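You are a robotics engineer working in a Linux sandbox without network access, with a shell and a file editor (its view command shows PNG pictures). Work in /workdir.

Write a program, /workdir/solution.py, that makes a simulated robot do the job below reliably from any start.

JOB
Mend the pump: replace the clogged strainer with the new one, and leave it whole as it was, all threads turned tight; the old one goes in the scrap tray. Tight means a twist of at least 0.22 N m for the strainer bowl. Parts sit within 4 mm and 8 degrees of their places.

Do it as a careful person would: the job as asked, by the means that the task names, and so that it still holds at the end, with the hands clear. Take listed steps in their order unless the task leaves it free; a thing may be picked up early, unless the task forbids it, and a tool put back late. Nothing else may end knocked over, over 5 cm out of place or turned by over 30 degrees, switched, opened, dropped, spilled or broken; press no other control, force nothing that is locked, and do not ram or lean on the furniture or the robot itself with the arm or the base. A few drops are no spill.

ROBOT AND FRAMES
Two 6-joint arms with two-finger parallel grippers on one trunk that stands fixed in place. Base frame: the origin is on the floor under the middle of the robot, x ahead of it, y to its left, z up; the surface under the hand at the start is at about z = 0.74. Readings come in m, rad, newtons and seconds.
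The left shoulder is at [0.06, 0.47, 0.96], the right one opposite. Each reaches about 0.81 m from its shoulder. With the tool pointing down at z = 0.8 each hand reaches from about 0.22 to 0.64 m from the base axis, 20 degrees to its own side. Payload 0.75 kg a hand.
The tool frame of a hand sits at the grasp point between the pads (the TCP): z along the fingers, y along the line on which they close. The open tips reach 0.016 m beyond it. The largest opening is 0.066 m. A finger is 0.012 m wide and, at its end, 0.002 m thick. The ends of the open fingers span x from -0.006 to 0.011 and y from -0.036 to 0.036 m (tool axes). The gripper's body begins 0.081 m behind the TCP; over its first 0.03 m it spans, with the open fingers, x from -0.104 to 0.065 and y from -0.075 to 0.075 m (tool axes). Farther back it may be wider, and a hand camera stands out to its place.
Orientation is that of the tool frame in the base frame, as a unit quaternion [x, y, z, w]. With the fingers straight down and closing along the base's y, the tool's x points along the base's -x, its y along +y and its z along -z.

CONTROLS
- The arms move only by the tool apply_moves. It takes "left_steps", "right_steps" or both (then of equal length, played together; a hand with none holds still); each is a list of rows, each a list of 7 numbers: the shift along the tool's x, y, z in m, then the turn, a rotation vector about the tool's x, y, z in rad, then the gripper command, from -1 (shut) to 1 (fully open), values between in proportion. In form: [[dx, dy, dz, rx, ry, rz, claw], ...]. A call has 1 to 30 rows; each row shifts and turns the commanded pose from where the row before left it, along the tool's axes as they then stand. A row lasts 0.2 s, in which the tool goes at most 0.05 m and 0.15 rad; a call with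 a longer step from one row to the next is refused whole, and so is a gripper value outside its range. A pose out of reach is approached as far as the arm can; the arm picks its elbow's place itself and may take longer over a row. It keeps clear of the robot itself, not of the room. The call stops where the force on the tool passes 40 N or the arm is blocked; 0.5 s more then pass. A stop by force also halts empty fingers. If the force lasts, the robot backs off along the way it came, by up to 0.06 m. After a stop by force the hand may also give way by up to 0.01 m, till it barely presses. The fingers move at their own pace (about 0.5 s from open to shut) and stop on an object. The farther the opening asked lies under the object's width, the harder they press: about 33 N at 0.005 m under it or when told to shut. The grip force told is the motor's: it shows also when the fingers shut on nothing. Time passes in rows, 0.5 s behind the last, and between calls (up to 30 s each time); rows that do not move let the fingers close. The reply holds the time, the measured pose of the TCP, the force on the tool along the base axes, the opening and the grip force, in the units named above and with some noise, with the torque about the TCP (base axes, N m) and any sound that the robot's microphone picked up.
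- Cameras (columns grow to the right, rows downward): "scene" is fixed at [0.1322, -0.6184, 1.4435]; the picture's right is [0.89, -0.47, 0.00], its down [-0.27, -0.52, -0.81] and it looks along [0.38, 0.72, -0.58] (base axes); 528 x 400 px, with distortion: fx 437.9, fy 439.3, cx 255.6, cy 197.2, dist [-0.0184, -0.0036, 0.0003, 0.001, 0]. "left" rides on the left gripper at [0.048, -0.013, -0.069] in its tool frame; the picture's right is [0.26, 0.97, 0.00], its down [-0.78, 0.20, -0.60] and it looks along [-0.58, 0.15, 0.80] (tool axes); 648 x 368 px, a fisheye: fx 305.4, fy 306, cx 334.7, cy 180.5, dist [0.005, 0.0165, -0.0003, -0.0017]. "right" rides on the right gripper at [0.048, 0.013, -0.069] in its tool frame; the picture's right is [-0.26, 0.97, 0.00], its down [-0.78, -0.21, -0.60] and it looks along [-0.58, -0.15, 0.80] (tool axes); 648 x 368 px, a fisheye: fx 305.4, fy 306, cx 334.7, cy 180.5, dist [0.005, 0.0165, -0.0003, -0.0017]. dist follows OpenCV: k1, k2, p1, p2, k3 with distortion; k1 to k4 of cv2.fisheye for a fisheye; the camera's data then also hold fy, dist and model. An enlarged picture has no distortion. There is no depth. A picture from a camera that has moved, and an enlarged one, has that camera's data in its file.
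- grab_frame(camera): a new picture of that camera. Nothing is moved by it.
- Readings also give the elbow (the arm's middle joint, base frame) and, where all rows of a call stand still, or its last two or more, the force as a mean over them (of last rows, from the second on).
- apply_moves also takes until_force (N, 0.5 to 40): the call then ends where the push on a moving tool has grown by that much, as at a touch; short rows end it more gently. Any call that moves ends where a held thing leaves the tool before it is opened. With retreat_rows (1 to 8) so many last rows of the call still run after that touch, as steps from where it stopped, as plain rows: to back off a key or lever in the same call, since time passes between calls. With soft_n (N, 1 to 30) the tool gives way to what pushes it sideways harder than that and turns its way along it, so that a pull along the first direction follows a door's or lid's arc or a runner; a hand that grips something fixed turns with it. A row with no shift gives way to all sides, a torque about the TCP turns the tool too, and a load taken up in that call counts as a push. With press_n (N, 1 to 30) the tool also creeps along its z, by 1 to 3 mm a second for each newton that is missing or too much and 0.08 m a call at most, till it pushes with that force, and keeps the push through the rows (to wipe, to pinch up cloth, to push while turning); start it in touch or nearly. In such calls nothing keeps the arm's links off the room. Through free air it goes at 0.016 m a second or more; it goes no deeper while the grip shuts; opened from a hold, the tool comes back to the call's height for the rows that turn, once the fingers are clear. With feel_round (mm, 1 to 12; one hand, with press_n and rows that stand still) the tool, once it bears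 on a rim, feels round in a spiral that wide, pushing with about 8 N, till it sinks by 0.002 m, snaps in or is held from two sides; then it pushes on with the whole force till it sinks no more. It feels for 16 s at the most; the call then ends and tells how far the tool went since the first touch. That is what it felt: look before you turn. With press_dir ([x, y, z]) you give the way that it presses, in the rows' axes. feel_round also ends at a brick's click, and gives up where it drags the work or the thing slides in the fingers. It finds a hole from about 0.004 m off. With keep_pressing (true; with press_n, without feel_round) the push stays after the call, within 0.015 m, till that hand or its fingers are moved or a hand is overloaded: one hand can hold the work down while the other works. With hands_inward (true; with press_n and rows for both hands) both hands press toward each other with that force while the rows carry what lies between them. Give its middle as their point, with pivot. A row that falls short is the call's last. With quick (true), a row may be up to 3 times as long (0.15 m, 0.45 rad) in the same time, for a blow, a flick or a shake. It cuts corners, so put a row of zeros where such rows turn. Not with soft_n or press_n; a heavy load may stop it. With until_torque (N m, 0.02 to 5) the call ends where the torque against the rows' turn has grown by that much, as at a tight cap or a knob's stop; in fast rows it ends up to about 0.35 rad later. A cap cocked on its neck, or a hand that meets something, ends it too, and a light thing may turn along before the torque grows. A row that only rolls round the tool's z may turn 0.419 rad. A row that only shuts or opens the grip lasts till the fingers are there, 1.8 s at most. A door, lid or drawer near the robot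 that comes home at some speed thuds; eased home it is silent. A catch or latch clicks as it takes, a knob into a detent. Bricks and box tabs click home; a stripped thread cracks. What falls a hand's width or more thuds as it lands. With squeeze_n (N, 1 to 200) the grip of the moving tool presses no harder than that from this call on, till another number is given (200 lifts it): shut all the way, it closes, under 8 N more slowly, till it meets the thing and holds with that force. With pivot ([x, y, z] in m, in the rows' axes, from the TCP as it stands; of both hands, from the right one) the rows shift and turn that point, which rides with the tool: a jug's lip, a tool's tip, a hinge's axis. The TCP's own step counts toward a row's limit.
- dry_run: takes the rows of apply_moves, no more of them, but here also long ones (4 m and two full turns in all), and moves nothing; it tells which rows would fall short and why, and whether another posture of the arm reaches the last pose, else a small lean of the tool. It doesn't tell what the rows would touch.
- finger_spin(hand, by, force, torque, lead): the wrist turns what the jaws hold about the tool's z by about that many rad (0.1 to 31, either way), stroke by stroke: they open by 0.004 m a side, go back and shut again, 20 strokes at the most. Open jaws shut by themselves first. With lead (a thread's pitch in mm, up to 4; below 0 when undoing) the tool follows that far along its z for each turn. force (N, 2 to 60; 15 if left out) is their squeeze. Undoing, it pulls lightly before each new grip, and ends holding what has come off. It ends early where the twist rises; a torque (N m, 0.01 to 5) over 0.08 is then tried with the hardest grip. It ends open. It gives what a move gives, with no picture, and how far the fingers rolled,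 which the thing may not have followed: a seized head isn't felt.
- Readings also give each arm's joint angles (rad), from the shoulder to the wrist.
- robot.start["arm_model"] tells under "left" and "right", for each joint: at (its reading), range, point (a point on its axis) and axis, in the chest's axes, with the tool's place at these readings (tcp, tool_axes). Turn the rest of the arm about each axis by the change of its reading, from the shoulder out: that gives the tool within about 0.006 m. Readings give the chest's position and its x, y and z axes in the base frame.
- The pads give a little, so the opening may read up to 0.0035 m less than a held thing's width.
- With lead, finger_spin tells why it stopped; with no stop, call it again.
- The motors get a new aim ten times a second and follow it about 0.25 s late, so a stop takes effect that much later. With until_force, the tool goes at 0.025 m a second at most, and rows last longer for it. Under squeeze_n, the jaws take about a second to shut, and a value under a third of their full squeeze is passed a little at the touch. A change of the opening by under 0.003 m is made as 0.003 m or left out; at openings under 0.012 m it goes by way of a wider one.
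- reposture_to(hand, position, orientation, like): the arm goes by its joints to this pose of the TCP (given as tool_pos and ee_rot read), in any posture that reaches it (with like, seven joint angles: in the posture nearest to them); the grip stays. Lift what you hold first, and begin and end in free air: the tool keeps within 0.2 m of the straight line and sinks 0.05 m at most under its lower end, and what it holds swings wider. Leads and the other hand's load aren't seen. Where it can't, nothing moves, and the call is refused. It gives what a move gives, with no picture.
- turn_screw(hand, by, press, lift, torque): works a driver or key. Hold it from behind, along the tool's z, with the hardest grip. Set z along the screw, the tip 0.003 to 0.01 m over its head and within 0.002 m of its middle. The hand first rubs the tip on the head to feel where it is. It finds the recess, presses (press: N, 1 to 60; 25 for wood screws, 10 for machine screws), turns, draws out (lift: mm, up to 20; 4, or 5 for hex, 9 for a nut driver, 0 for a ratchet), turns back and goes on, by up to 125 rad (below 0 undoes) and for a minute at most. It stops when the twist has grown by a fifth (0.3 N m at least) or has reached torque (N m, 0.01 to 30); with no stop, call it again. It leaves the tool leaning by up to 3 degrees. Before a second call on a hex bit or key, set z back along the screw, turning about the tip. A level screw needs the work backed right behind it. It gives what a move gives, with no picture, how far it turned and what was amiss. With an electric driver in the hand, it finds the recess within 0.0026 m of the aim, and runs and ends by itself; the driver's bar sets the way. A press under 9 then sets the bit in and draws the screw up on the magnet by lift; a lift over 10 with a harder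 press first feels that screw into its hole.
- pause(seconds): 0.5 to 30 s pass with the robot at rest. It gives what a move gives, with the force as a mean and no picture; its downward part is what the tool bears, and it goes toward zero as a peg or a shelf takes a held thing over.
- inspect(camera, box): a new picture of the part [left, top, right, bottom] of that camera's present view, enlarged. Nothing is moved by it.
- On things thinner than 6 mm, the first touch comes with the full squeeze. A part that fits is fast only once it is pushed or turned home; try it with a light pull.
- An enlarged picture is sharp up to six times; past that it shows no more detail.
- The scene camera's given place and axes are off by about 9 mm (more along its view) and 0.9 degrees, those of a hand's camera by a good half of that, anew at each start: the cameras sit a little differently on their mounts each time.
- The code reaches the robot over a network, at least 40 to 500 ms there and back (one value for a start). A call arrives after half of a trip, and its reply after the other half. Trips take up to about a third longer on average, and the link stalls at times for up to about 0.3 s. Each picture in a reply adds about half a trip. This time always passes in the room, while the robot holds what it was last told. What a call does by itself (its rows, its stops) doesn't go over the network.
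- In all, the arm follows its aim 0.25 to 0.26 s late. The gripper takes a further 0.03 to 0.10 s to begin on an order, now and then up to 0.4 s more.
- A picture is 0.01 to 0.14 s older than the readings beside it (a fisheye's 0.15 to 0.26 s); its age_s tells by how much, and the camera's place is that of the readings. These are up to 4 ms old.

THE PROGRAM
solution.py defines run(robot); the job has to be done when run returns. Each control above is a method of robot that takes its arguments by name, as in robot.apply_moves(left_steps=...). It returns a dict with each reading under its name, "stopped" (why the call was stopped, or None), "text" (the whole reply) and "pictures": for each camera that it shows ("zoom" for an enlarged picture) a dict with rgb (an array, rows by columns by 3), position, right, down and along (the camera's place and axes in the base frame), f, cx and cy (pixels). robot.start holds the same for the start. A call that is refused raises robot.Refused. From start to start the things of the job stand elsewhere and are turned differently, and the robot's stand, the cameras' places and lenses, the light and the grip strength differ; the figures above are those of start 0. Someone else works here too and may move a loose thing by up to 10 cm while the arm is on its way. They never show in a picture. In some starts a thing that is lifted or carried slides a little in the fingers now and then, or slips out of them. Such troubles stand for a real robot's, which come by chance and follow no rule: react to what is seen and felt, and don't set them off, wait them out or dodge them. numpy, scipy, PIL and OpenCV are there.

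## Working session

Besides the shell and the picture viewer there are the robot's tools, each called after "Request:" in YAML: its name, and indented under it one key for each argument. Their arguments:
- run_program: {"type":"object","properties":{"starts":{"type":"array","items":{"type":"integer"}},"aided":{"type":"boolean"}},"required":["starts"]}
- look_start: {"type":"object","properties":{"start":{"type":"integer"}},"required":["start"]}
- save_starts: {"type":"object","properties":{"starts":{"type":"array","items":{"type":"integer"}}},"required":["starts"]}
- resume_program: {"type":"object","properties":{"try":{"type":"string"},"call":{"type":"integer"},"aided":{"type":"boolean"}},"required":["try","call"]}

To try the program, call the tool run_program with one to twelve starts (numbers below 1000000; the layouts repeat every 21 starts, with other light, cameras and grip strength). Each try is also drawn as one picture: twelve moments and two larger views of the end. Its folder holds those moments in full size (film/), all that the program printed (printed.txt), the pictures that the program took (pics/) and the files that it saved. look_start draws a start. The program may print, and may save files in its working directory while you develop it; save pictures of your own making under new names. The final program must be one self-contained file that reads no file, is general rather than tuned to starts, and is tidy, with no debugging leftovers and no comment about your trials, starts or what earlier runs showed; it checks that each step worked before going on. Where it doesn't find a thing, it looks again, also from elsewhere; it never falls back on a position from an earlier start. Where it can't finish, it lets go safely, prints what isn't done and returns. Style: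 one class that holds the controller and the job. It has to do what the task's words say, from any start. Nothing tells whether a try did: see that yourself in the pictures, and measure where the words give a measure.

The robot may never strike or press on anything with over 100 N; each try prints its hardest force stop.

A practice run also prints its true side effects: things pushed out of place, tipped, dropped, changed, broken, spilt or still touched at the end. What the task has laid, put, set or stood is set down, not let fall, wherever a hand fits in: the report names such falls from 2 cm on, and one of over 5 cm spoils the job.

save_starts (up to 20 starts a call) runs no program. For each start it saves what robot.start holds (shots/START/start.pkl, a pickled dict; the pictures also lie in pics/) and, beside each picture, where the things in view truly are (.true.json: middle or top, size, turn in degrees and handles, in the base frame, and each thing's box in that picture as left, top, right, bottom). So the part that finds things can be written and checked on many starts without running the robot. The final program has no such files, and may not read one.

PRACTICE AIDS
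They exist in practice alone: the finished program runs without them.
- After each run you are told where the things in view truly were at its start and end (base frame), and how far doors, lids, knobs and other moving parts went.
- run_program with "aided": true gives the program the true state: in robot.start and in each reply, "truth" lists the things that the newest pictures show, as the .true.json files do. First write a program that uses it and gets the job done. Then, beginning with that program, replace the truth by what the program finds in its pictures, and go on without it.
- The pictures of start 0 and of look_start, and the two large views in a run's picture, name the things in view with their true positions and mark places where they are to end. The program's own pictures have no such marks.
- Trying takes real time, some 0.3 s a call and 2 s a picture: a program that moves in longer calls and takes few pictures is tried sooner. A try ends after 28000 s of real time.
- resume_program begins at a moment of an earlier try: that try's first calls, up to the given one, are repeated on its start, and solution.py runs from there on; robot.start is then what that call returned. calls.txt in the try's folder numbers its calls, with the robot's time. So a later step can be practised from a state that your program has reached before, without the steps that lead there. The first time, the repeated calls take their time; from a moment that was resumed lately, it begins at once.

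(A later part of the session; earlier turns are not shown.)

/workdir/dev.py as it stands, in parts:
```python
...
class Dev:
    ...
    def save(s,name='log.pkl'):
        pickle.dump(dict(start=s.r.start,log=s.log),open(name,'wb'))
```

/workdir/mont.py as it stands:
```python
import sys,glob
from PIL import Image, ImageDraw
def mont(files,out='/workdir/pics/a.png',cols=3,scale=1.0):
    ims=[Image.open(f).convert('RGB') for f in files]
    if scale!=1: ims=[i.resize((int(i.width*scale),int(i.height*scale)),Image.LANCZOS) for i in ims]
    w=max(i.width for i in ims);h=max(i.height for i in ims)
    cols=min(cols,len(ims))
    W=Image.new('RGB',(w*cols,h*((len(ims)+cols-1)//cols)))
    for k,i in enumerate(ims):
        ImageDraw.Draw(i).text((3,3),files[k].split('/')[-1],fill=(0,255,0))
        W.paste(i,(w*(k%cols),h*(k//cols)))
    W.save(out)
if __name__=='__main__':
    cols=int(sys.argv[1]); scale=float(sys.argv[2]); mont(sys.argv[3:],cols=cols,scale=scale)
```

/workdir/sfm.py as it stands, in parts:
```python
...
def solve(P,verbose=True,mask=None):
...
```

View /workdir/pics/a.png

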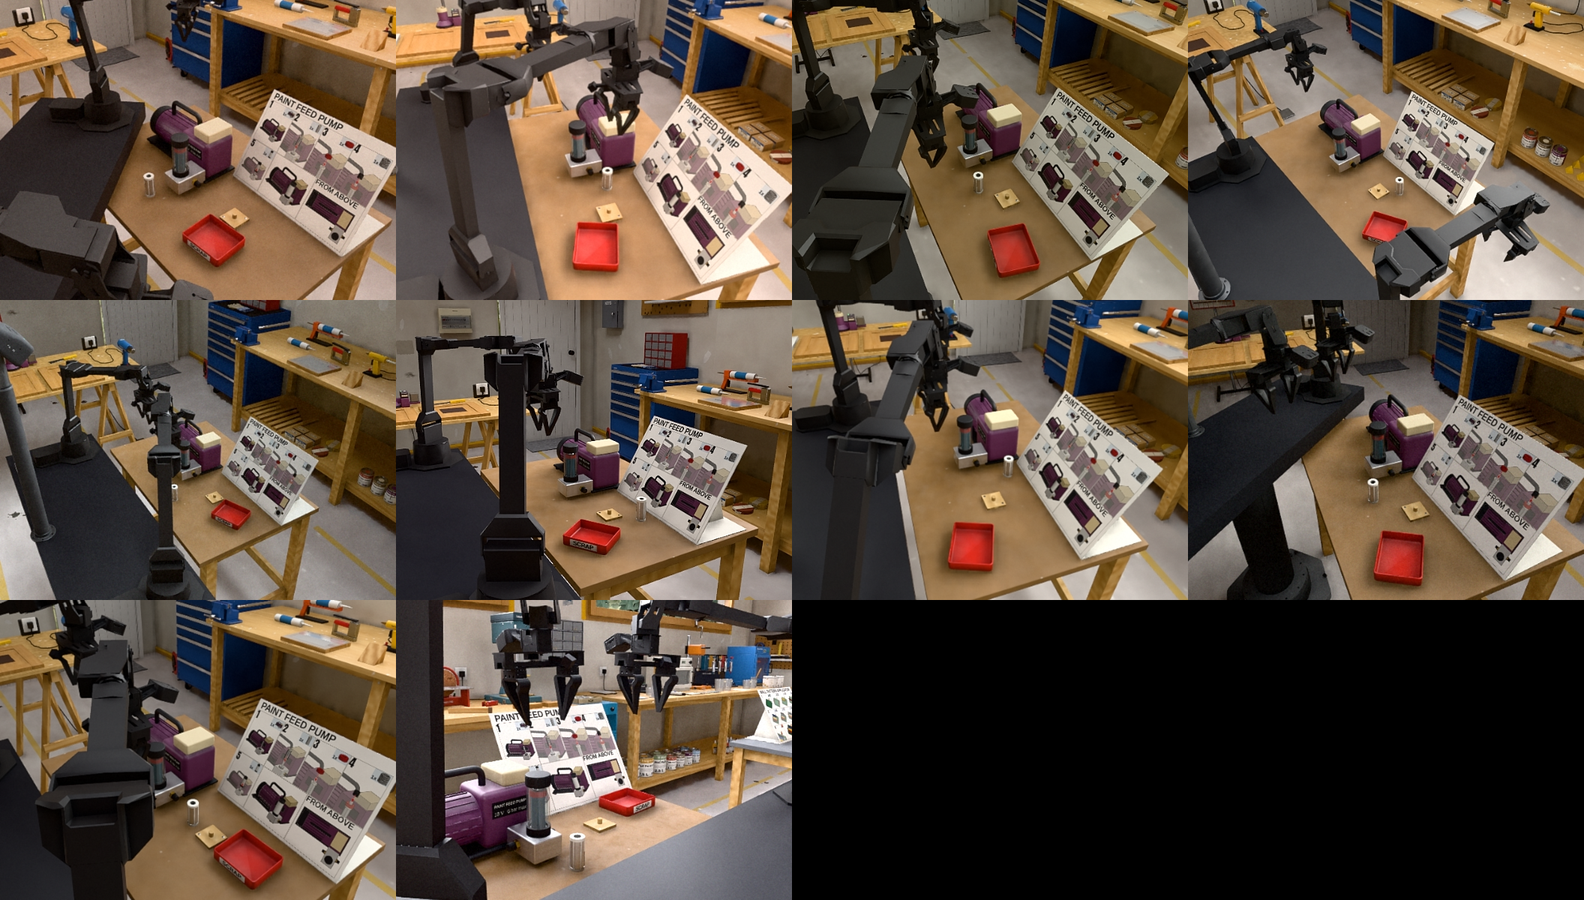

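```bash
cd /workdir; cat > core.py <<'E'
import cv2
import numpy as np
from scipy.optimize import least_squares
from scipy.spatial.transform import Rotation

JOINTS = [0, 1, 3, 4, 5, 6]
FRICTION = np.array([0.004, 0.018, 0.009, 0.0015, 0.006, 0.004])
UP = np.array([0.0, 0.0, 1.0])
MAX_OPENING = 0.066
SIDE = {'left': 1.0, 'right': -1.0}
WIDE = [100, 0, 548, 368]


def turn(vector):
    return Rotation.from_rotvec(vector).as_matrix()


def rotvec(matrix):
    return Rotation.from_matrix(matrix).as_rotvec()


def frame(rotation, position):
    out = np.eye(4)
    out[:3, :3], out[:3, 3] = rotation, position
    return out


def unit(v):
    return v / np.linalg.norm(v, axis=-1, keepdims=True)


def pose(position, yaw=0.0, pitch=0.0, roll=0.0):
    """Fingers down, camera looking toward `yaw`; pitch swings the fingers that way."""
    rotation = turn(UP * yaw) @ np.diag([-1.0, 1.0, -1.0]) @ turn([0, -pitch, 0]) @ turn([roll, 0, 0])
    return frame(rotation, position)


def shifted(tool, shift):
    return frame(tool[:3, :3], tool[:3, 3] + shift)


class Core:
    def __init__(self, robot):
        self.robot = robot
        self.state = dict(robot.start)
        self.offsets = {h: np.zeros(6) for h in SIDE}
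        self.mount = {h: np.linalg.inv(self.read(h)) @ self.given(robot.start['pictures'][h]) for h in SIDE}
        self.camera = dict(self.mount)
        self.claw = {h: 1.0 for h in SIDE}
        self.command = {h: frame(pose([0, 0, 0])[:3, :3], self.read(h)[:3, 3]) for h in SIDE}

    # ---- kinematics
    def forward(self, hand, q):
        model = self.robot.start['arm_model'][hand]
        moved = frame(np.eye(3), self.robot.start['chest position'])
        axes, points = [], []
        for angle, j in zip(q, JOINTS):
            axis, point = unit(np.array(model['axis'][j])), np.array(model['point'][j])
            axes.append(moved[:3, :3] @ axis)
            points.append(moved[:3, :3] @ point + moved[:3, 3])
            rotation = turn(axis * (angle - model['at'][j]))
            moved = moved @ frame(rotation, point - rotation @ point)
        tool = moved @ frame(turn(rotvec(np.transpose(model['tool_axes']))), model['tcp'])
        axes = np.array(axes)
        return tool, np.vstack([np.cross(axes, tool[:3, 3] - np.array(points)).T, axes.T])

    def inverse(self, hand, tool, q):
        q = np.array(q, float)
        for _ in range(40):
            now, jacobian = self.forward(hand, q)
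            error = np.r_[tool[:3, 3] - now[:3, 3], rotvec(tool[:3, :3] @ now[:3, :3].T)]
            if np.abs(error).max() < 1e-6:
                return q
            step = np.linalg.solve(jacobian.T @ jacobian + 1e-7 * np.eye(6), jacobian.T @ error)
            q += step * min(1.0, 0.3 / np.abs(step).max())
            q[2] = max(q[2], 0.25)
        return None

    def read(self, hand):
        return frame(Rotation.from_quat(self.state[hand + '_ee_rot']).as_matrix(), self.state[hand + '_tool_pos'])

    def joints(self, hand, reading=None):
        coarse = np.array(self.state[hand + '_joint angles'])[JOINTS]
        fine = self.inverse(hand, self.read(hand) if reading is None else reading, coarse)
        return coarse if fine is None else fine

    def tool(self, hand):
        return self.forward(hand, self.joints(hand) + self.offsets[hand])[0]

    # ---- motion
    def send(self, hand, commands, **options):
        rows, before = [], self.command[hand]
        for command in commands:
            step = np.linalg.inv(before) @ command
            rows.append([*map(float, step[:3, 3]), *map(float, rotvec(step[:3, :3])), self.claw[hand]])
            before = command
        self.state.update(self.robot.apply_moves(**{hand + '_steps': rows}, **options))
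        self.command[hand] = self.read(hand) if self.state['stopped'] else before
        return self.state['stopped']

    def line(self, hand, goal, step):
        q = self.joints(hand)
        start = self.tool(hand)
        shift, spin = goal[:3, 3] - start[:3, 3], rotvec(goal[:3, :3] @ start[:3, :3].T)
        count = int(max(1, np.ceil(np.linalg.norm(shift) / step), np.ceil(np.linalg.norm(spin) / 0.11)))
        path = [q]
        for s in np.arange(1, count + 1) / count:
            q = self.inverse(hand, frame(turn(spin * s) @ start[:3, :3], start[:3, 3] + shift * s), path[-1] + self.offsets[hand])
            if q is None:
                raise RuntimeError('out of reach')
            path.append(q - self.offsets[hand])
        return np.array(path)

    def move(self, hand, goal, step=0.03, **options):
        path = self.line(hand, goal, step)
        lead = FRICTION * np.clip(np.diff(path, axis=0) / 0.001, -1, 1)
        aims = list(path[1:] + lead) + [path[-1] + 0.8 * lead[-1]] * 2 + [path[-1]]
        commands = [self.forward(hand, q)[0] for q in aims]
        for i in range(0, len(commands), 30):
            if self.send(hand, commands[i:i + 30], **options):
                return self.state['stopped']

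    def settle(self, hand, goal, tolerance=0.0005, tries=6):
        want = self.inverse(hand, goal, self.joints(hand) + self.offsets[hand]) - self.offsets[hand]
        push = np.full(6, 0.7)
        before = None
        for _ in range(tries):
            error = want - self.joints(hand)
            miss = np.linalg.inv(goal) @ self.tool(hand)
            if np.linalg.norm(miss[:3, 3]) < tolerance and np.linalg.norm(rotvec(miss[:3, :3])) < 8 * tolerance:
                return True
            if before is not None:
                left = error * np.sign(before) / FRICTION
                push = np.clip(push + np.where(np.abs(before) > 0.0006, np.where(left > 0, left + 0.15, left), 0), 0.3, 1.8)
            lead = FRICTION * push * np.sign(error) * (np.abs(error) > 0.0006)
            self.send(hand, [self.forward(hand, q)[0] for q in [want + lead] * 3 + [want]])
            before = error
        return False

    def set_opening(self, hand, width, **options):
        self.claw[hand] = float(np.clip(2 * width / MAX_OPENING - 1, -1, 1))
        self.send(hand, [self.command[hand]], **options)

    # ---- pictures
    @staticmethod
    def given(picture):
        return frame(turn(rotvec(np.c_[picture['right'], picture['down'], picture['along']])), picture['position'])

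    def look(self, hand, box=WIDE):
        picture = self.robot.inspect(camera=hand, box=[int(round(b)) for b in box])['pictures']['zoom']
        view = {key: picture[key] for key in ('rgb', 'f', 'cx', 'cy')}
        view.update(hand=hand, given=self.given(picture), reading=self.read(hand))
        view['q'] = self.joints(hand, view['given'] @ np.linalg.inv(self.mount[hand]))
        return self.place_view(view)

    def place_view(self, view):
        hand = view['hand']
        view['tool'] = self.forward(hand, view['q'] + self.offsets[hand])[0]
        view['camera'] = view['tool'] @ self.camera[hand]
        return view

    @staticmethod
    def project(view, points):
        local = (np.asarray(points) - view['camera'][:3, 3]) @ view['camera'][:3, :3]
        return local[..., :2] / np.maximum(local[..., 2:], 1e-3) * view['f'] + [view['cx'], view['cy']]

    @staticmethod
    def rays(view, pixels):
        flat = (np.asarray(pixels, float) - [view['cx'], view['cy']]) / view['f']
        return unit(np.concatenate([flat, np.ones(flat.shape[:-1] + (1,))], axis=-1))

    def look_at(self, hand, point, radius):
        lens = self.robot.start['pictures'][hand]
        camera = self.tool(hand) @ self.camera[hand]
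        local = camera[:3, :3].T @ (np.asarray(point) - camera[:3, 3])
        angle = np.arctan2(np.hypot(*local[:2]), local[2])
        middle = np.array([lens['cx'], lens['cy']]) + lens['f'] * angle * unit(local[:2])
        half = max(lens['f'] * np.arctan(radius / np.linalg.norm(local)), 40)
        height, width = lens['rgb'].shape[:2]
        half = min(half, height / 2)
        middle = np.clip(middle, half, [width - half, height - half])
        return self.look(hand, np.r_[middle - half, middle + half])

    # ---- calibration
    def survey(self, hand):
        side = SIDE[hand]
        views = []
        for x, y, z, yaw, pitch, roll in [
                (0.30, 0.12, 1.08, -0.3, 0.0, 0.0), (0.27, 0.06, 1.03, 0.2, -0.35, 0.0),
                (0.38, 0.12, 1.02, 0.5, 0.0, 0.0), (0.44, 0.20, 1.03, -0.2, 0.35, 0.0),
                (0.40, 0.16, 1.01, -0.9, 0.0, 0.0), (0.30, 0.10, 1.00, -0.5, -0.1, 0.3),
                (0.28, 0.22, 1.00, -0.4, 0.45, 0.0), (0.27, 0.24, 1.10, -0.5, -0.3, 0.0),
                (0.40, 0.32, 1.08, -1.0, 0.0, 0.0), (0.33, 0.30, 1.04, -0.3, 0.0, -0.3),
                (0.32, 0.20, 1.00, 0.2, 0.0, 0.0), (0.32, 0.20, 1.06, -0.5, -0.2, 0.0)]:
            self.move(hand, pose([x, y * side, z], yaw * side, pitch, roll * side))
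            self.state.update(self.robot.pause(seconds=0.5))
            views.append(self.look(hand))
        return views

    def matches(self, views):
        sift, matcher = cv2.SIFT_create(1200, contrastThreshold=0.015, enable_precise_upscale=True), cv2.BFMatcher()
        features = []
        for view in views:
            points, codes = sift.detectAndCompute(cv2.cvtColor(view['rgb'], cv2.COLOR_RGB2GRAY), None)
            features.append((self.rays(view, [p.pt for p in points]), np.sqrt(codes / codes.sum(1, keepdims=True))))
        pairs = []
        for i, (rays_i, codes_i) in enumerate(features):
            for j, (rays_j, codes_j) in enumerate(features[:i]):
                found = [(a.queryIdx, a.trainIdx) for a, b in matcher.knnMatch(codes_i, codes_j, k=2) if a.distance < 0.75 * b.distance]
                if len(found) < 15:
                    continue
                a, b = rays_i[np.array(found)[:, 0]], rays_j[np.array(found)[:, 1]]
                moved = np.linalg.norm(a - b, axis=1) > 0.01
                pairs += [(i, j, *u, *v) for u, v in zip(a[moved], b[moved])]
        return np.array(pairs)

    def calibrate(self, hand, views):
        mounts = np.array([np.linalg.inv(v['reading']) @ v['given'] for v in views])
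        mount = self.mount[hand] = frame(Rotation.from_matrix(mounts[:, :3, :3]).mean().as_matrix(), np.median(mounts[:, :3, 3], axis=0))
        for view in views:
            view['q'] = self.inverse(hand, view['given'] @ np.linalg.inv(mount), view['q'])
        pairs = self.matches(views)
        i, j = pairs[:, 0].astype(int), pairs[:, 1].astype(int)
        spread = np.array([0.001, 0.003, 0.01, 0.06, 0.04, 0.06] + [0.008] * 3 + [0.004] * 3)

        def misses(x):
            camera = mount @ frame(turn(x[6:9]), x[9:])
            cameras = np.array([self.forward(hand, v['q'] + x[:6])[0] @ camera for v in views])
            a = np.einsum('nij,nj->ni', cameras[i, :3, :3], pairs[:, 2:5])
            b = np.einsum('nij,nj->ni', cameras[j, :3, :3], pairs[:, 5:8])
            base = cameras[i, :3, 3] - cameras[j, :3, 3]
            across_a, across_b = np.cross(base, a), np.cross(base, b)
            return (across_a * b).sum(1) / np.sqrt((across_a ** 2 + across_b ** 2).sum(1))

        x = np.zeros(12)
        for scale in (0.02, 0.008, 0.003, 0.0015, 0.001):
            for _ in range(3):
                weight = 1 / (1 + (misses(x * spread) / scale) ** 2) / (6 * scale)
                x = least_squares(lambda y: np.r_[misses(y * spread) * weight, y], x, max_nfev=3).x
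        x *= spread
        self.offsets[hand], self.camera[hand] = x[:6], mount @ frame(turn(x[6:9]), x[9:])
        for view in views:
            self.place_view(view)
        e = np.abs(misses(x))
        print(hand, 'offsets', np.degrees(x[:6]).round(2), 'cam', np.degrees(x[6:9]).round(2), (self.camera[hand][:3, 3] * 1e3).round(1), 'nominal', (mount[:3, 3] * 1e3).round(2), mounts[:, :3, 3].std(0).round(5),
              'pairs', len(e), 'inl', (e < 0.002).sum(), 'med', np.median(e[e < 0.004]).round(5))
E
cat > solution.py <<'E'
import sys,pickle
sys.path.insert(0,'/workdir')
from core import *
np.set_printoptions(precision=2,suppress=True,linewidth=200)
def run(robot):
    c=Core(robot); V={}
    def err(h,g,tag):
        t=c.tool(h);print(tag,c.state['time_s'],(t[:3,3]-g[:3,3])*1e3,np.degrees(rotvec(t[:3,:3]@g[:3,:3].T)),(c.joints(h)+c.offsets[h]-c.inverse(h,g,c.joints(h)))*1e3)
    c.move('left',pose([0.25,0.4,1.1]))
    V['right']=c.survey('right');c.calibrate('right',V['right'])
    c.move('right',pose([0.25,-0.4,1.1]))
    V['left']=c.survey('left');c.calibrate('left',V['left'])
    b=np.array([t for t in robot.start['truth'] if t['name']=='strainer bowl'][0]['centre']);b[2]=0.924
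    V['cap']=[]
    for d,yaw in [([0,0,0.06],-0.5),([0,0,0.03],-0.5),([0,0,0.03],0.5),([0,0,0.03],-1.5),([-0.05,0,0.04],-0.5)]:
        g=pose(b+d,yaw);c.move('left',g);err('left',g,'move');ok=c.settle('left',g);err('left',g,f'settle {ok}')
        V['cap'].append(c.look_at('left',b,0.045))
    pickle.dump((robot.start,V,c.offsets,c.camera,c.mount),open('v.pkl','wb'))
E
```

```text
(no output)
```

Request:
run_program:
  starts: [3,4]
  aided: true

```text
start 3: the program ran to its end; ended at 202 s after 114 calls; force stops 0; side effects: none; picture: runs/007_start3/film.png
truly, at the start (base frame, m): new strainer middle [0.422, -0.003, 0.775], turned 84.0 degrees; sealing disc middle [0.42, 0.1, 0.885], turned -90.0 degrees; spring middle [0.42, 0.1, 0.903], turned -90.0 degrees; strainer bowl middle [0.42, 0.1, 0.86], turned -90.0 degrees; clogged strainer middle [0.42, 0.1, 0.844], turned -90.0 degrees; scrap top [0.463, -0.26, 0.744], turned -114.0 degrees; paint feed pump middle [0.497, 0.215, 0.835], turned -90.0 degrees; scrap tray middle [0.463, -0.26, 0.755], turned -114.0 degrees
truly, at the end (base frame, m): new strainer middle [0.422, -0.003, 0.775], turned 84.0 degrees; sealing disc middle [0.42, 0.1, 0.885], turned -90.0 degrees; spring middle [0.42, 0.1, 0.903], turned -90.0 degrees; strainer bowl middle [0.42, 0.1, 0.86], turned -90.0 degrees; clogged strainer middle [0.42, 0.1, 0.844], turned -90.0 degrees; scrap top [0.463, -0.26, 0.744], turned -114.0 degrees; paint feed pump middle [0.497, 0.215, 0.835], turned -90.0 degrees; scrap tray middle [0.463, -0.26, 0.755], turned -114.0 degrees; pump leaflet middle [0.689, -0.165, 0.873], turned -90.0 degrees
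right offsets [-0.   -0.09  0.3   0.51 -1.93  0.43] cam [-0.18  0.02  0.04] [ 48.9  13.1 -74.3] nominal [ 47.35  13.79 -69.2 ] [0. 0. 0.] pairs 11938 inl 8637 med 0.00041
left offsets [-0.    0.04  0.01 -3.91 -0.62  3.59] cam [-0.22  0.24  0.08] [ 50.6 -11.9 -66.4] nominal [ 46.8  -12.11 -69.36] [0. 0. 0.] pairs 4763 inl 2918 med 0.00057
move 133.6 [-0.53  0.56 -5.17] [ 0.86  0.81 -0.29] [ 0.16 15.44 -9.3  -0.46 14.48 -4.92]
settle False 143.8 [-1.43  0.66 -4.11] [ 0.5   0.79 -0.2 ] [-0.38  7.67  0.58  3.8   7.66 -3.71]
move 146.0 [-0.99  0.62 -2.2 ] [ 0.32  0.61 -0.21] [-0.88  5.74 -2.5   3.65  8.25 -4.72]
settle False 156.5 [-1.68  1.41  0.12] [0.43 0.57 0.06] [-0.33  1.12 -2.28  1.93 13.42  0.68]
move 160.6 [-0.2   0.33  0.21] [ 0.11  0.43 -0.09] [-1.7   4.09 -7.74  3.96 10.31 -3.48]
settle False 170.8 [-0.49  0.31  0.04] [ 0.25  0.34 -0.09] [-0.22  3.8  -6.68  1.23 10.08 -1.87]
move 176.7 [-0.68  0.7  -1.74] [ 0.36  0.36 -0.08] [-0.04  4.01 -1.08  0.1   5.93 -1.39]
settle False 187.1 [-1.18  0.8  -1.88] [0.36 0.52 0.01] [-0.29  3.9  -0.43  2.19  7.34 -0.32]
move 191.2 [-1.28  1.23 -7.43] [1.12 0.86 0.01] [ 0.83 15.78 -0.49 -1.04  9.44  1.17]
settle False 201.6 [-0.89  2.46  1.06] [ 0.58  0.55 -0.15] [-2.24  0.71 -4.66  0.88 17.87 -5.05]

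start 4: the program ran to its end; ended at 201 s after 114 calls; force stops 0; side effects: none; picture: runs/007_start4/film.png
truly, at the start (base frame, m): new strainer middle [0.289, -0.045, 0.775], turned 31.0 degrees; sealing disc middle [0.42, 0.1, 0.885], turned -90.0 degrees; strainer bowl middle [0.42, 0.1, 0.86], turned -90.0 degrees; clogged strainer middle [0.42, 0.1, 0.844], turned -90.0 degrees; scrap top [0.5, -0.256, 0.744], turned -89.0 degrees; paint feed pump middle [0.497, 0.215, 0.835], turned -90.0 degrees; scrap tray middle [0.5, -0.256, 0.755], turned -89.0 degrees
truly, at the end (base frame, m): new strainer middle [0.289, -0.045, 0.775], turned 31.0 degrees; sealing disc middle [0.42, 0.1, 0.885], turned -90.0 degrees; strainer bowl middle [0.42, 0.1, 0.86], turned -90.0 degrees; clogged strainer middle [0.42, 0.1, 0.844], turned -90.0 degrees; scrap top [0.5, -0.256, 0.744], turned -89.0 degrees; paint feed pump middle [0.497, 0.215, 0.835], turned -90.0 degrees; pump leaflet middle [0.689, -0.165, 0.873], turned -90.0 degrees; scrap tray middle [0.5, -0.256, 0.755], turned -89.0 degrees
right offsets [-0.    0.06 -0.04 -0.15  1.17  2.55] cam [-0.08  0.18  0.23] [ 46.2  10.1 -65.9] nominal [ 48.34  13.48 -69.33] [0. 0. 0.] pairs 6912 inl 4768 med 0.0004
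left offsets [-0.    0.02 -0.01 -1.47 -0.07 -1.34] cam [-0.66 -0.45 -0.32] [ 47.8 -11.  -68.7] nominal [ 47.67 -11.76 -69.36] [0. 0. 0.] pairs 6212 inl 4054 med 0.00043
move 132.1 [-1.31  0.66 -4.19] [0.63 0.87 0.05] [-0.3  10.5  -4.03  3.18 12.01  0.73]
settle False 142.3 [-0.61  0.66 -1.66] [0.52 0.42 0.17] [ 0.36  6.62 -5.82 -1.04 10.87  3.27]
move 144.8 [-0.82  0.86 -1.35] [0.6  0.29 0.13] [ 1.43  4.84 -3.8  -3.75  9.99  4.04]
settle False 155.1 [-1.22  0.66 -2.16] [0.52 0.42 0.02] [ 1.19  5.08 -1.49 -1.    8.09  1.62]
move 159.3 [-0.92  1.36 -1.26] [0.67 0.48 0.07] [ 0.27  5.71 -5.59 -2.18 14.1   1.7 ]
settle False 169.7 [-0.52  0.86 -2.16] [0.48 0.31 0.03] [ 0.33  4.89 -1.19 -1.99  6.06  1.07]
move 175.6 [-1.02  0.26 -0.26] [ 0.42  0.34 -0.14] [ 1.43  4.32 -6.56 -0.95 11.61 -0.98]
settle False 186.0 [-0.32  0.76 -1.85] [0.51 0.26 0.01] [ 0.55  5.46 -3.21 -2.94  7.23  0.99]
move 190.1 [-1.    0.65 -9.46] [ 1.18  1.01 -0.08] [ 0.61 20.97 -2.13  0.3   8.22 -0.79]
settle False 200.3 [ 0.6  -0.05  2.35] [ 0.1  -0.03 -0.06] [-0.24  1.25 -9.94 -1.54  9.74 -1.05]
```

```bash
cd /workdir; python3 - <<'E'
s=open('core.py').read()
s=s.replace("self.command = {h: frame(pose([0, 0, 0])[:3, :3], self.read(h)[:3, 3]) for h in SIDE}","self.command = {h: self.read(h) for h in SIDE}")
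open('core.py','w').write(s)
import pickle,numpy as np,cv2
from core import *
from PIL import Image
ims=[]
for st in (3,4):
    start,V,off,cam,mount=pickle.load(open(f'runs/007_start{st}/v.pkl','rb'))
    for v in V['cap'][:4]:
        a=np.linspace(0,2*np.pi,60);im=v['rgb'].copy()
        for z,r in((0.924,0.026),(0.795,0.025)):
            for p in Core.project(v,np.c_[0.42+r*np.cos(a),0.1+r*np.sin(a),0*a+z]): cv2.circle(im,tuple(np.round(p).astype(int)),2,(0,255,0),-1)
        ims.append(im)
Image.fromarray(np.vstack([np.hstack(ims[:4]),np.hstack(ims[4:])])).resize((1600,800),Image.LANCZOS).save('pics/a.png')
E
cat > devc.py <<'E'
import pickle
from core import *
np.set_printoptions(precision=2,suppress=True,linewidth=200)
class D(Core):
    def load(c,path):
        start,V,c.offsets,c.camera,c.mount=pickle.load(open(path,'rb'))
    def err(c,h,g,tag):
        t=c.tool(h);s=c.state
        print(tag,s['time_s'],(t[:3,3]-g[:3,3])*1e3,np.degrees(rotvec(t[:3,:3]@g[:3,:3].T)),'dq',(c.joints(h)+c.offsets[h]-c.inverse(h,g,c.joints(h)))*1e3,'F',s[h+'_contact_force'],'T',s[h+'_wrist_torque'],'op',s[h+'_opening'],s[h+'_grasp_force'],s['stopped'])
    def truth(c,*names):
        for t in c.state.get('truth',[]):
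            if 'centre' in t and (t['name'] in names or (not names and 'pump' not in t['name'] and 'tray' not in t['name'])): print('     ',t['name'],t['centre'],'yaw',t['yaw'],'tilt',t['tilt'],t['size'],t['foot_top_z'])
    def scene(c,p,r):
        s=c.robot.start['pictures']['scene'];l=np.c_[s['right'],s['down'],s['along']].T@(np.array(p)-s['position'])
        u=l[:2]/l[2]*s['f']+[s['cx'],s['cy']];k=r/l[2]*s['f']
        rep=c.robot.inspect(camera='scene',box=[int(x) for x in(max(0,u[0]-k),max(0,u[1]-k),u[0]+k,u[1]+k)])
        if 'truth' in rep: c.state['truth']=rep['truth']
E
cat > solution.py <<'E'
import sys,pickle
sys.path.insert(0,'/workdir')
from devc import *
def run(robot):
    c=D(robot); c.load('/workdir/runs/007_start4/v.pkl'); h='left'
    c.move('right',pose([0.25,-0.4,1.1]))
    b=np.array([0.42,0.1,0.924])
    for d,yaw in [([0,0,0.06],-0.5),([0,0,0.03],0.5),([-0.05,0,0.04],-0.5),([0,0,0.03],-0.5),([0,0,-0.012],-0.5)]:
        g=pose(b+d,yaw);c.move('left',g);c.err('left',g,'move');ok=c.settle('left',g);c.err('left',g,f'settle {ok}')
    c.look_at(h,b,0.05)
    c.scene(b-[0,0,0.03],0.1)
    for i in range(3):
        r=robot.finger_spin(hand=h,by=-6.3,force=30,lead=-3); c.state.update(r); print(r['text']); c.err(h,g,'spin')
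        c.scene(b-[0,0,0.03],0.1);c.truth()
E
```

```text
(no output)
```

View /workdir/pics/a.png

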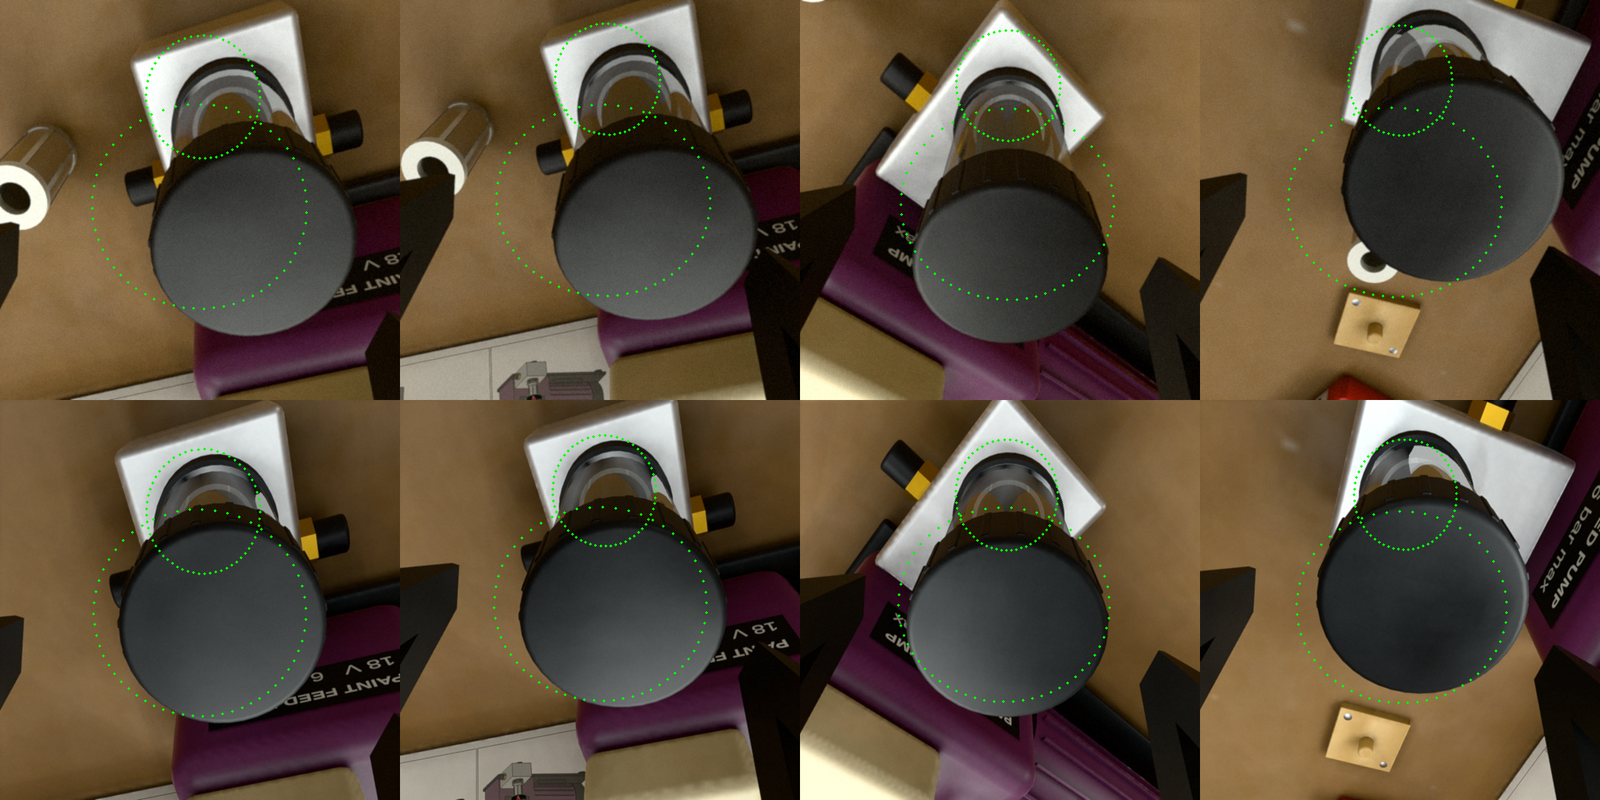

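Request:
run_program:
  starts: [4]
  aided: true

```text
start 4: the program ran to its end; ended at 263 s after 44 calls; force stops 0; side effects: fp bowl is still touched; picture: runs/008_start4/film.png
truly, at the start (base frame, m): new strainer middle [0.289, -0.045, 0.775], turned 31.0 degrees; sealing disc middle [0.42, 0.1, 0.885], turned -90.0 degrees; strainer bowl middle [0.42, 0.1, 0.86], turned -90.0 degrees; clogged strainer middle [0.42, 0.1, 0.844], turned -90.0 degrees; scrap top [0.5, -0.256, 0.744], turned -89.0 degrees; paint feed pump middle [0.497, 0.215, 0.835], turned -90.0 degrees; scrap tray middle [0.5, -0.256, 0.755], turned -89.0 degrees
truly, at the end (base frame, m): new strainer middle [0.289, -0.045, 0.775], turned 31.0 degrees; sealing disc middle [0.42, 0.1, 0.885], turned -90.0 degrees; spring middle [0.42, 0.1, 0.903], turned -90.0 degrees; strainer bowl middle [0.42, 0.1, 0.862], turned -148.0 degrees; clogged strainer middle [0.42, 0.1, 0.844], turned -90.0 degrees; scrap top [0.5, -0.256, 0.744], turned -89.0 degrees; paint feed pump middle [0.497, 0.215, 0.835], turned -90.0 degrees; pump leaflet middle [0.689, -0.165, 0.873], turned -90.0 degrees; scrap tray middle [0.5, -0.256, 0.755], turned -89.0 degrees
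_contact_force: [0.1, -0.9, 0.2]
right_mean force: [-0.02, 0.32, 0.02]
right_wrist_torque: [-0.02, -0.02, 0.0]
right_opening: 0.066
right_grasp_force: 0.1
right_joint angles: [0.335, -0.517, 0.0, 1.922, 0.016, 1.707, 0.295]
right_elbow: [-0.031, -0.502, 1.2499]
chest position: [-0.0001, 0.0001, 0.96]
chest axes: [[1.0, 0.0, 0.0], [0.0, 1.0, 0.0], [0.0, 0.0, 1.0]]
fingers rolled: -1.623
strokes: 4
spin 205.1 [  4.02   2.47 -35.64] [  1.65   2.16 137.24] dq [ -22.64   43.98   44.58   37.27  -80.71 2362.75] F [-0.3, 0.5, 2.8] T [0.08, -0.04, -0.04] op 0.0654 0.1 None
      new strainer [0.289, -0.045, 0.775] yaw 31.0 tilt 0 [0.03, 0.03, 0.07] [0.74, 0.81]
      sealing disc [0.42, 0.1, 0.885] yaw -90.0 tilt 0 [0.035, 0.035, 0.012] [0.879, 0.891]
      spring [0.42, 0.1, 0.903] yaw -90.0 tilt 0 [0.024, 0.024, 0.024] [0.891, 0.915]
      strainer bowl [0.42, 0.1, 0.862] yaw 145.0 tilt 0 [0.052, 0.052, 0.129] [0.797, 0.926]
      clogged strainer [0.42, 0.1, 0.844] yaw -90.0 tilt 0 [0.03, 0.03, 0.07] [0.809, 0.879]
time_s: 262.6
left_tool_pos: [0.4213, 0.0981, 0.8692]
left_ee_rot: [0.82, -0.571, -0.018, 0.038]
left_contact_force: [-1.3, 0.3, 4.2]
left_wrist_torque: [0.09, -0.01, -0.09]
left_opening: 0.0462
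left_grasp_force: 32.8
left_joint angles: [0.768, 0.682, 0.0, 1.182, 0.086, 1.3, 2.669]
left_elbow: [0.2289, 0.3061, 1.1549]
right_tool_pos: [0.2529, -0.3991, 1.1]
right_ee_rot: [-0.022, 1.0, 0.013, 0.012]
right_contact_force: [0.4, 0.0, 0.0]
right_wrist_torque: [0.03, 0.03, -0.01]
right_opening: 0.066
right_grasp_force: 0.1
right_joint angles: [0.335, -0.517, 0.0, 1.922, 0.016, 1.707, 0.295]
right_elbow: [-0.031, -0.502, 1.2499]
chest position: [-0.0002, 0.0001, 0.96]
chest axes: [[1.0, 0.0, 0.0001], [0.0, 1.0, 0.0], [-0.0001, 0.0, 1.0]]
fingers rolled: -1.1
strokes: 3
stopped: the arm has no room for the strokes
spin 262.6 [  4.87   1.53 -43.25] [  3.13   3.16 137.14] dq [ -30.27   67.35   29.46   58.21  -75.11 2348.09] F [-1.3, 0.3, 4.2] T [0.09, -0.01, -0.09] op 0.0462 32.8 the arm has no room for the strokes
      new strainer [0.289, -0.045, 0.775] yaw 31.0 tilt 0 [0.03, 0.03, 0.07] [0.74, 0.81]
      sealing disc [0.42, 0.1, 0.885] yaw -90.0 tilt 0 [0.035, 0.035, 0.012] [0.879, 0.891]
      spring [0.42, 0.1, 0.903] yaw -90.0 tilt 0 [0.024, 0.024, 0.024] [0.891, 0.915]
      strainer bowl [0.42, 0.1, 0.862] yaw -148.0 tilt 0 [0.052, 0.052, 0.129] [0.798, 0.927]
      clogged strainer [0.42, 0.1, 0.844] yaw -90.0 tilt 0 [0.03, 0.03, 0.07] [0.809, 0.879]
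```

```bash
cd /workdir; grep -v -E "^(right_|chest|left_elbow|  +(new|seal|clog|spring))" runs/008_start4/printed.txt | cut -c1-220 | head -48; python3 mont.py 5 0.75 runs/008_start4/pics/*zoom.png
```

```text
move 5.9 [-0.21 -0.04 -2.48] [0.14 0.28 0.05] dq [-0.38  4.02  1.34  1.87 -0.23  0.46] F [-5.6, 4.1, -2.5] T [-0.03, -0.08, -0.01] op 0.066 0.1 None
settle False 16.2 [-0.31 -0.84 -0.89] [-0.11  0.23 -0.09] dq [-0.07  2.99 -2.19  4.22  0.54 -1.51] F [3.4, -3.1, 1.3] T [0.06, 0.05, 0.05] op 0.066 0.0 None
move 19.8 [-0.92 -0.14 -3.58] [ 0.23  0.36 -0.08] dq [ 0.8   5.11  3.15  1.73 -1.   -0.81] F [-10.4, 9.1, -4.6] T [-0.19, -0.3, 0.07] op 0.066 0.1 None
settle False 30.0 [-0.12 -0.24  3.14] [-0.1  -0.2   0.04] dq [ 1.02 -3.7  -4.1  -1.39  4.15  1.84] F [4.3, -4.8, 4.5] T [0.22, 0.27, -0.02] op 0.066 0.0 None
move 33.5 [-0.9  -0.76 -6.96] [ 0.6   0.56 -0.19] dq [ 2.11 14.29  0.21  0.82 -0.26 -1.37] F [6.8, -9.6, 2.5] T [0.34, 0.18, 0.01] op 0.066 0.2 None
settle False 43.9 [-0.21 -0.46  0.74] [-0.15 -0.08 -0.07] dq [ 0.72 -1.74  0.32  0.54 -1.53 -0.59] F [4.9, -4.6, 4.1] T [0.33, 0.2, 0.01] op 0.066 0.2 None
move 45.7 [ 0.57  0.17 -3.58] [ 0.44  0.57 -0.09] dq [ -1.68  13.12 -10.69   1.69   9.98  -3.34] F [8.9, -8.1, 4.2] T [0.2, 0.27, 0.01] op 0.066 0.0 None
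settle False 56.1 [-0.23 -1.14 -0.18] [-0.28  0.03  0.01] dq [ 0.37  0.2   0.29  3.84 -3.62  0.33] F [-1.4, 2.4, -0.4] T [0.04, -0.02, 0.03] op 0.066 0.1 None
move 58.0 [-0.7   0.01 -4.58] [ 0.25  0.39 -0.06] dq [ 0.27  7.92  1.66  1.8  -1.67 -1.15] F [7.6, -7.2, 1.9] T [0.23, 0.27, -0.03] op 0.066 0.1 None
settle False 68.5 [-0.2   0.32 -0.47] [0.09 0.19 0.06] dq [-0.66  1.65 -1.29  1.33  3.09  0.14] F [-3.1, 2.8, -0.2] T [0.12, 0.08, -0.03] op 0.066 0.2 None
time_s: 134.5
left_tool_pos: [0.4207, 0.0989, 0.9033]
left_ee_rot: [0.787, -0.616, -0.006, 0.017]
left_contact_force: [2.8, -1.9, 0.4]
left_mean force: [4.57, -4.42, 1.83]
left_wrist_torque: [0.06, 0.17, 0.02]
left_opening: 0.0657
left_grasp_force: 0.1
left_joint angles: [0.785, 0.632, 0.0, 1.152, 0.037, 1.363, 2.59]
fingers rolled: -2.513
strokes: 5
spin 134.5 [ 4.45  2.27 -8.92] [  0.71   0.51 130.9 ] dq [ -13.03   17.94   -1.22   10.44  -11.41 2269.41] F [2.8, -1.9, 0.4] T [0.06, 0.17, 0.02] op 0.0657 0.1 None
      strainer bowl [0.42, 0.1, 0.861] yaw 56.0 tilt 0 [0.052, 0.052, 0.129] [0.797, 0.925]
time_s: 205.1
left_tool_pos: [0.4204, 0.0991, 0.8767]
left_ee_rot: [0.821, -0.571, -0.01, 0.029]
left_contact_force: [-0.3, 0.5, 2.8]
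left_mean force: [-1.89, 1.51, 1.82]
left_wrist_torque: [0.08, -0.04, -0.04]
left_opening: 0.0654
left_grasp_force: 0.1
left_joint angles: [0.777, 0.661, 0.0, 1.194, 0.065, 1.297, 2.684]
fingers rolled: -1.623
strokes: 4
spin 205.1 [  4.02   2.47 -35.64] [  1.65   2.16 137.24] dq [ -22.64   43.98   44.58   37.27  -80.71 2362.75] F [-0.3, 0.5, 2.8] T [0.08, -0.04, -0.04] op 0.0654 0.1 None
      strainer bowl [0.42, 0.1, 0.862] yaw 145.0 tilt 0 [0.052, 0.052, 0.129] [0.797, 0.926]
time_s: 262.6
left_tool_pos: [0.4213, 0.0981, 0.8692]
left_ee_rot: [0.82, -0.571, -0.018, 0.038]
left_contact_force: [-1.3, 0.3, 4.2]
left_wrist_torque: [0.09, -0.01, -0.09]
left_opening: 0.0462
left_grasp_force: 32.8
left_joint angles: [0.768, 0.682, 0.0, 1.182, 0.086, 1.3, 2.669]
fingers rolled: -1.1
strokes: 3
stopped: the arm has no room for the strokes
spin 262.6 [  4.87   1.53 -43.25] [  3.13   3.16 137.14] dq [ -30.27   67.35   29.46   58.21  -75.11 2348.09] F [-1.3, 0.3, 4.2] T [0.09, -0.01, -0.09] op 0.0462 32.8 the arm has no room for the strokes
```

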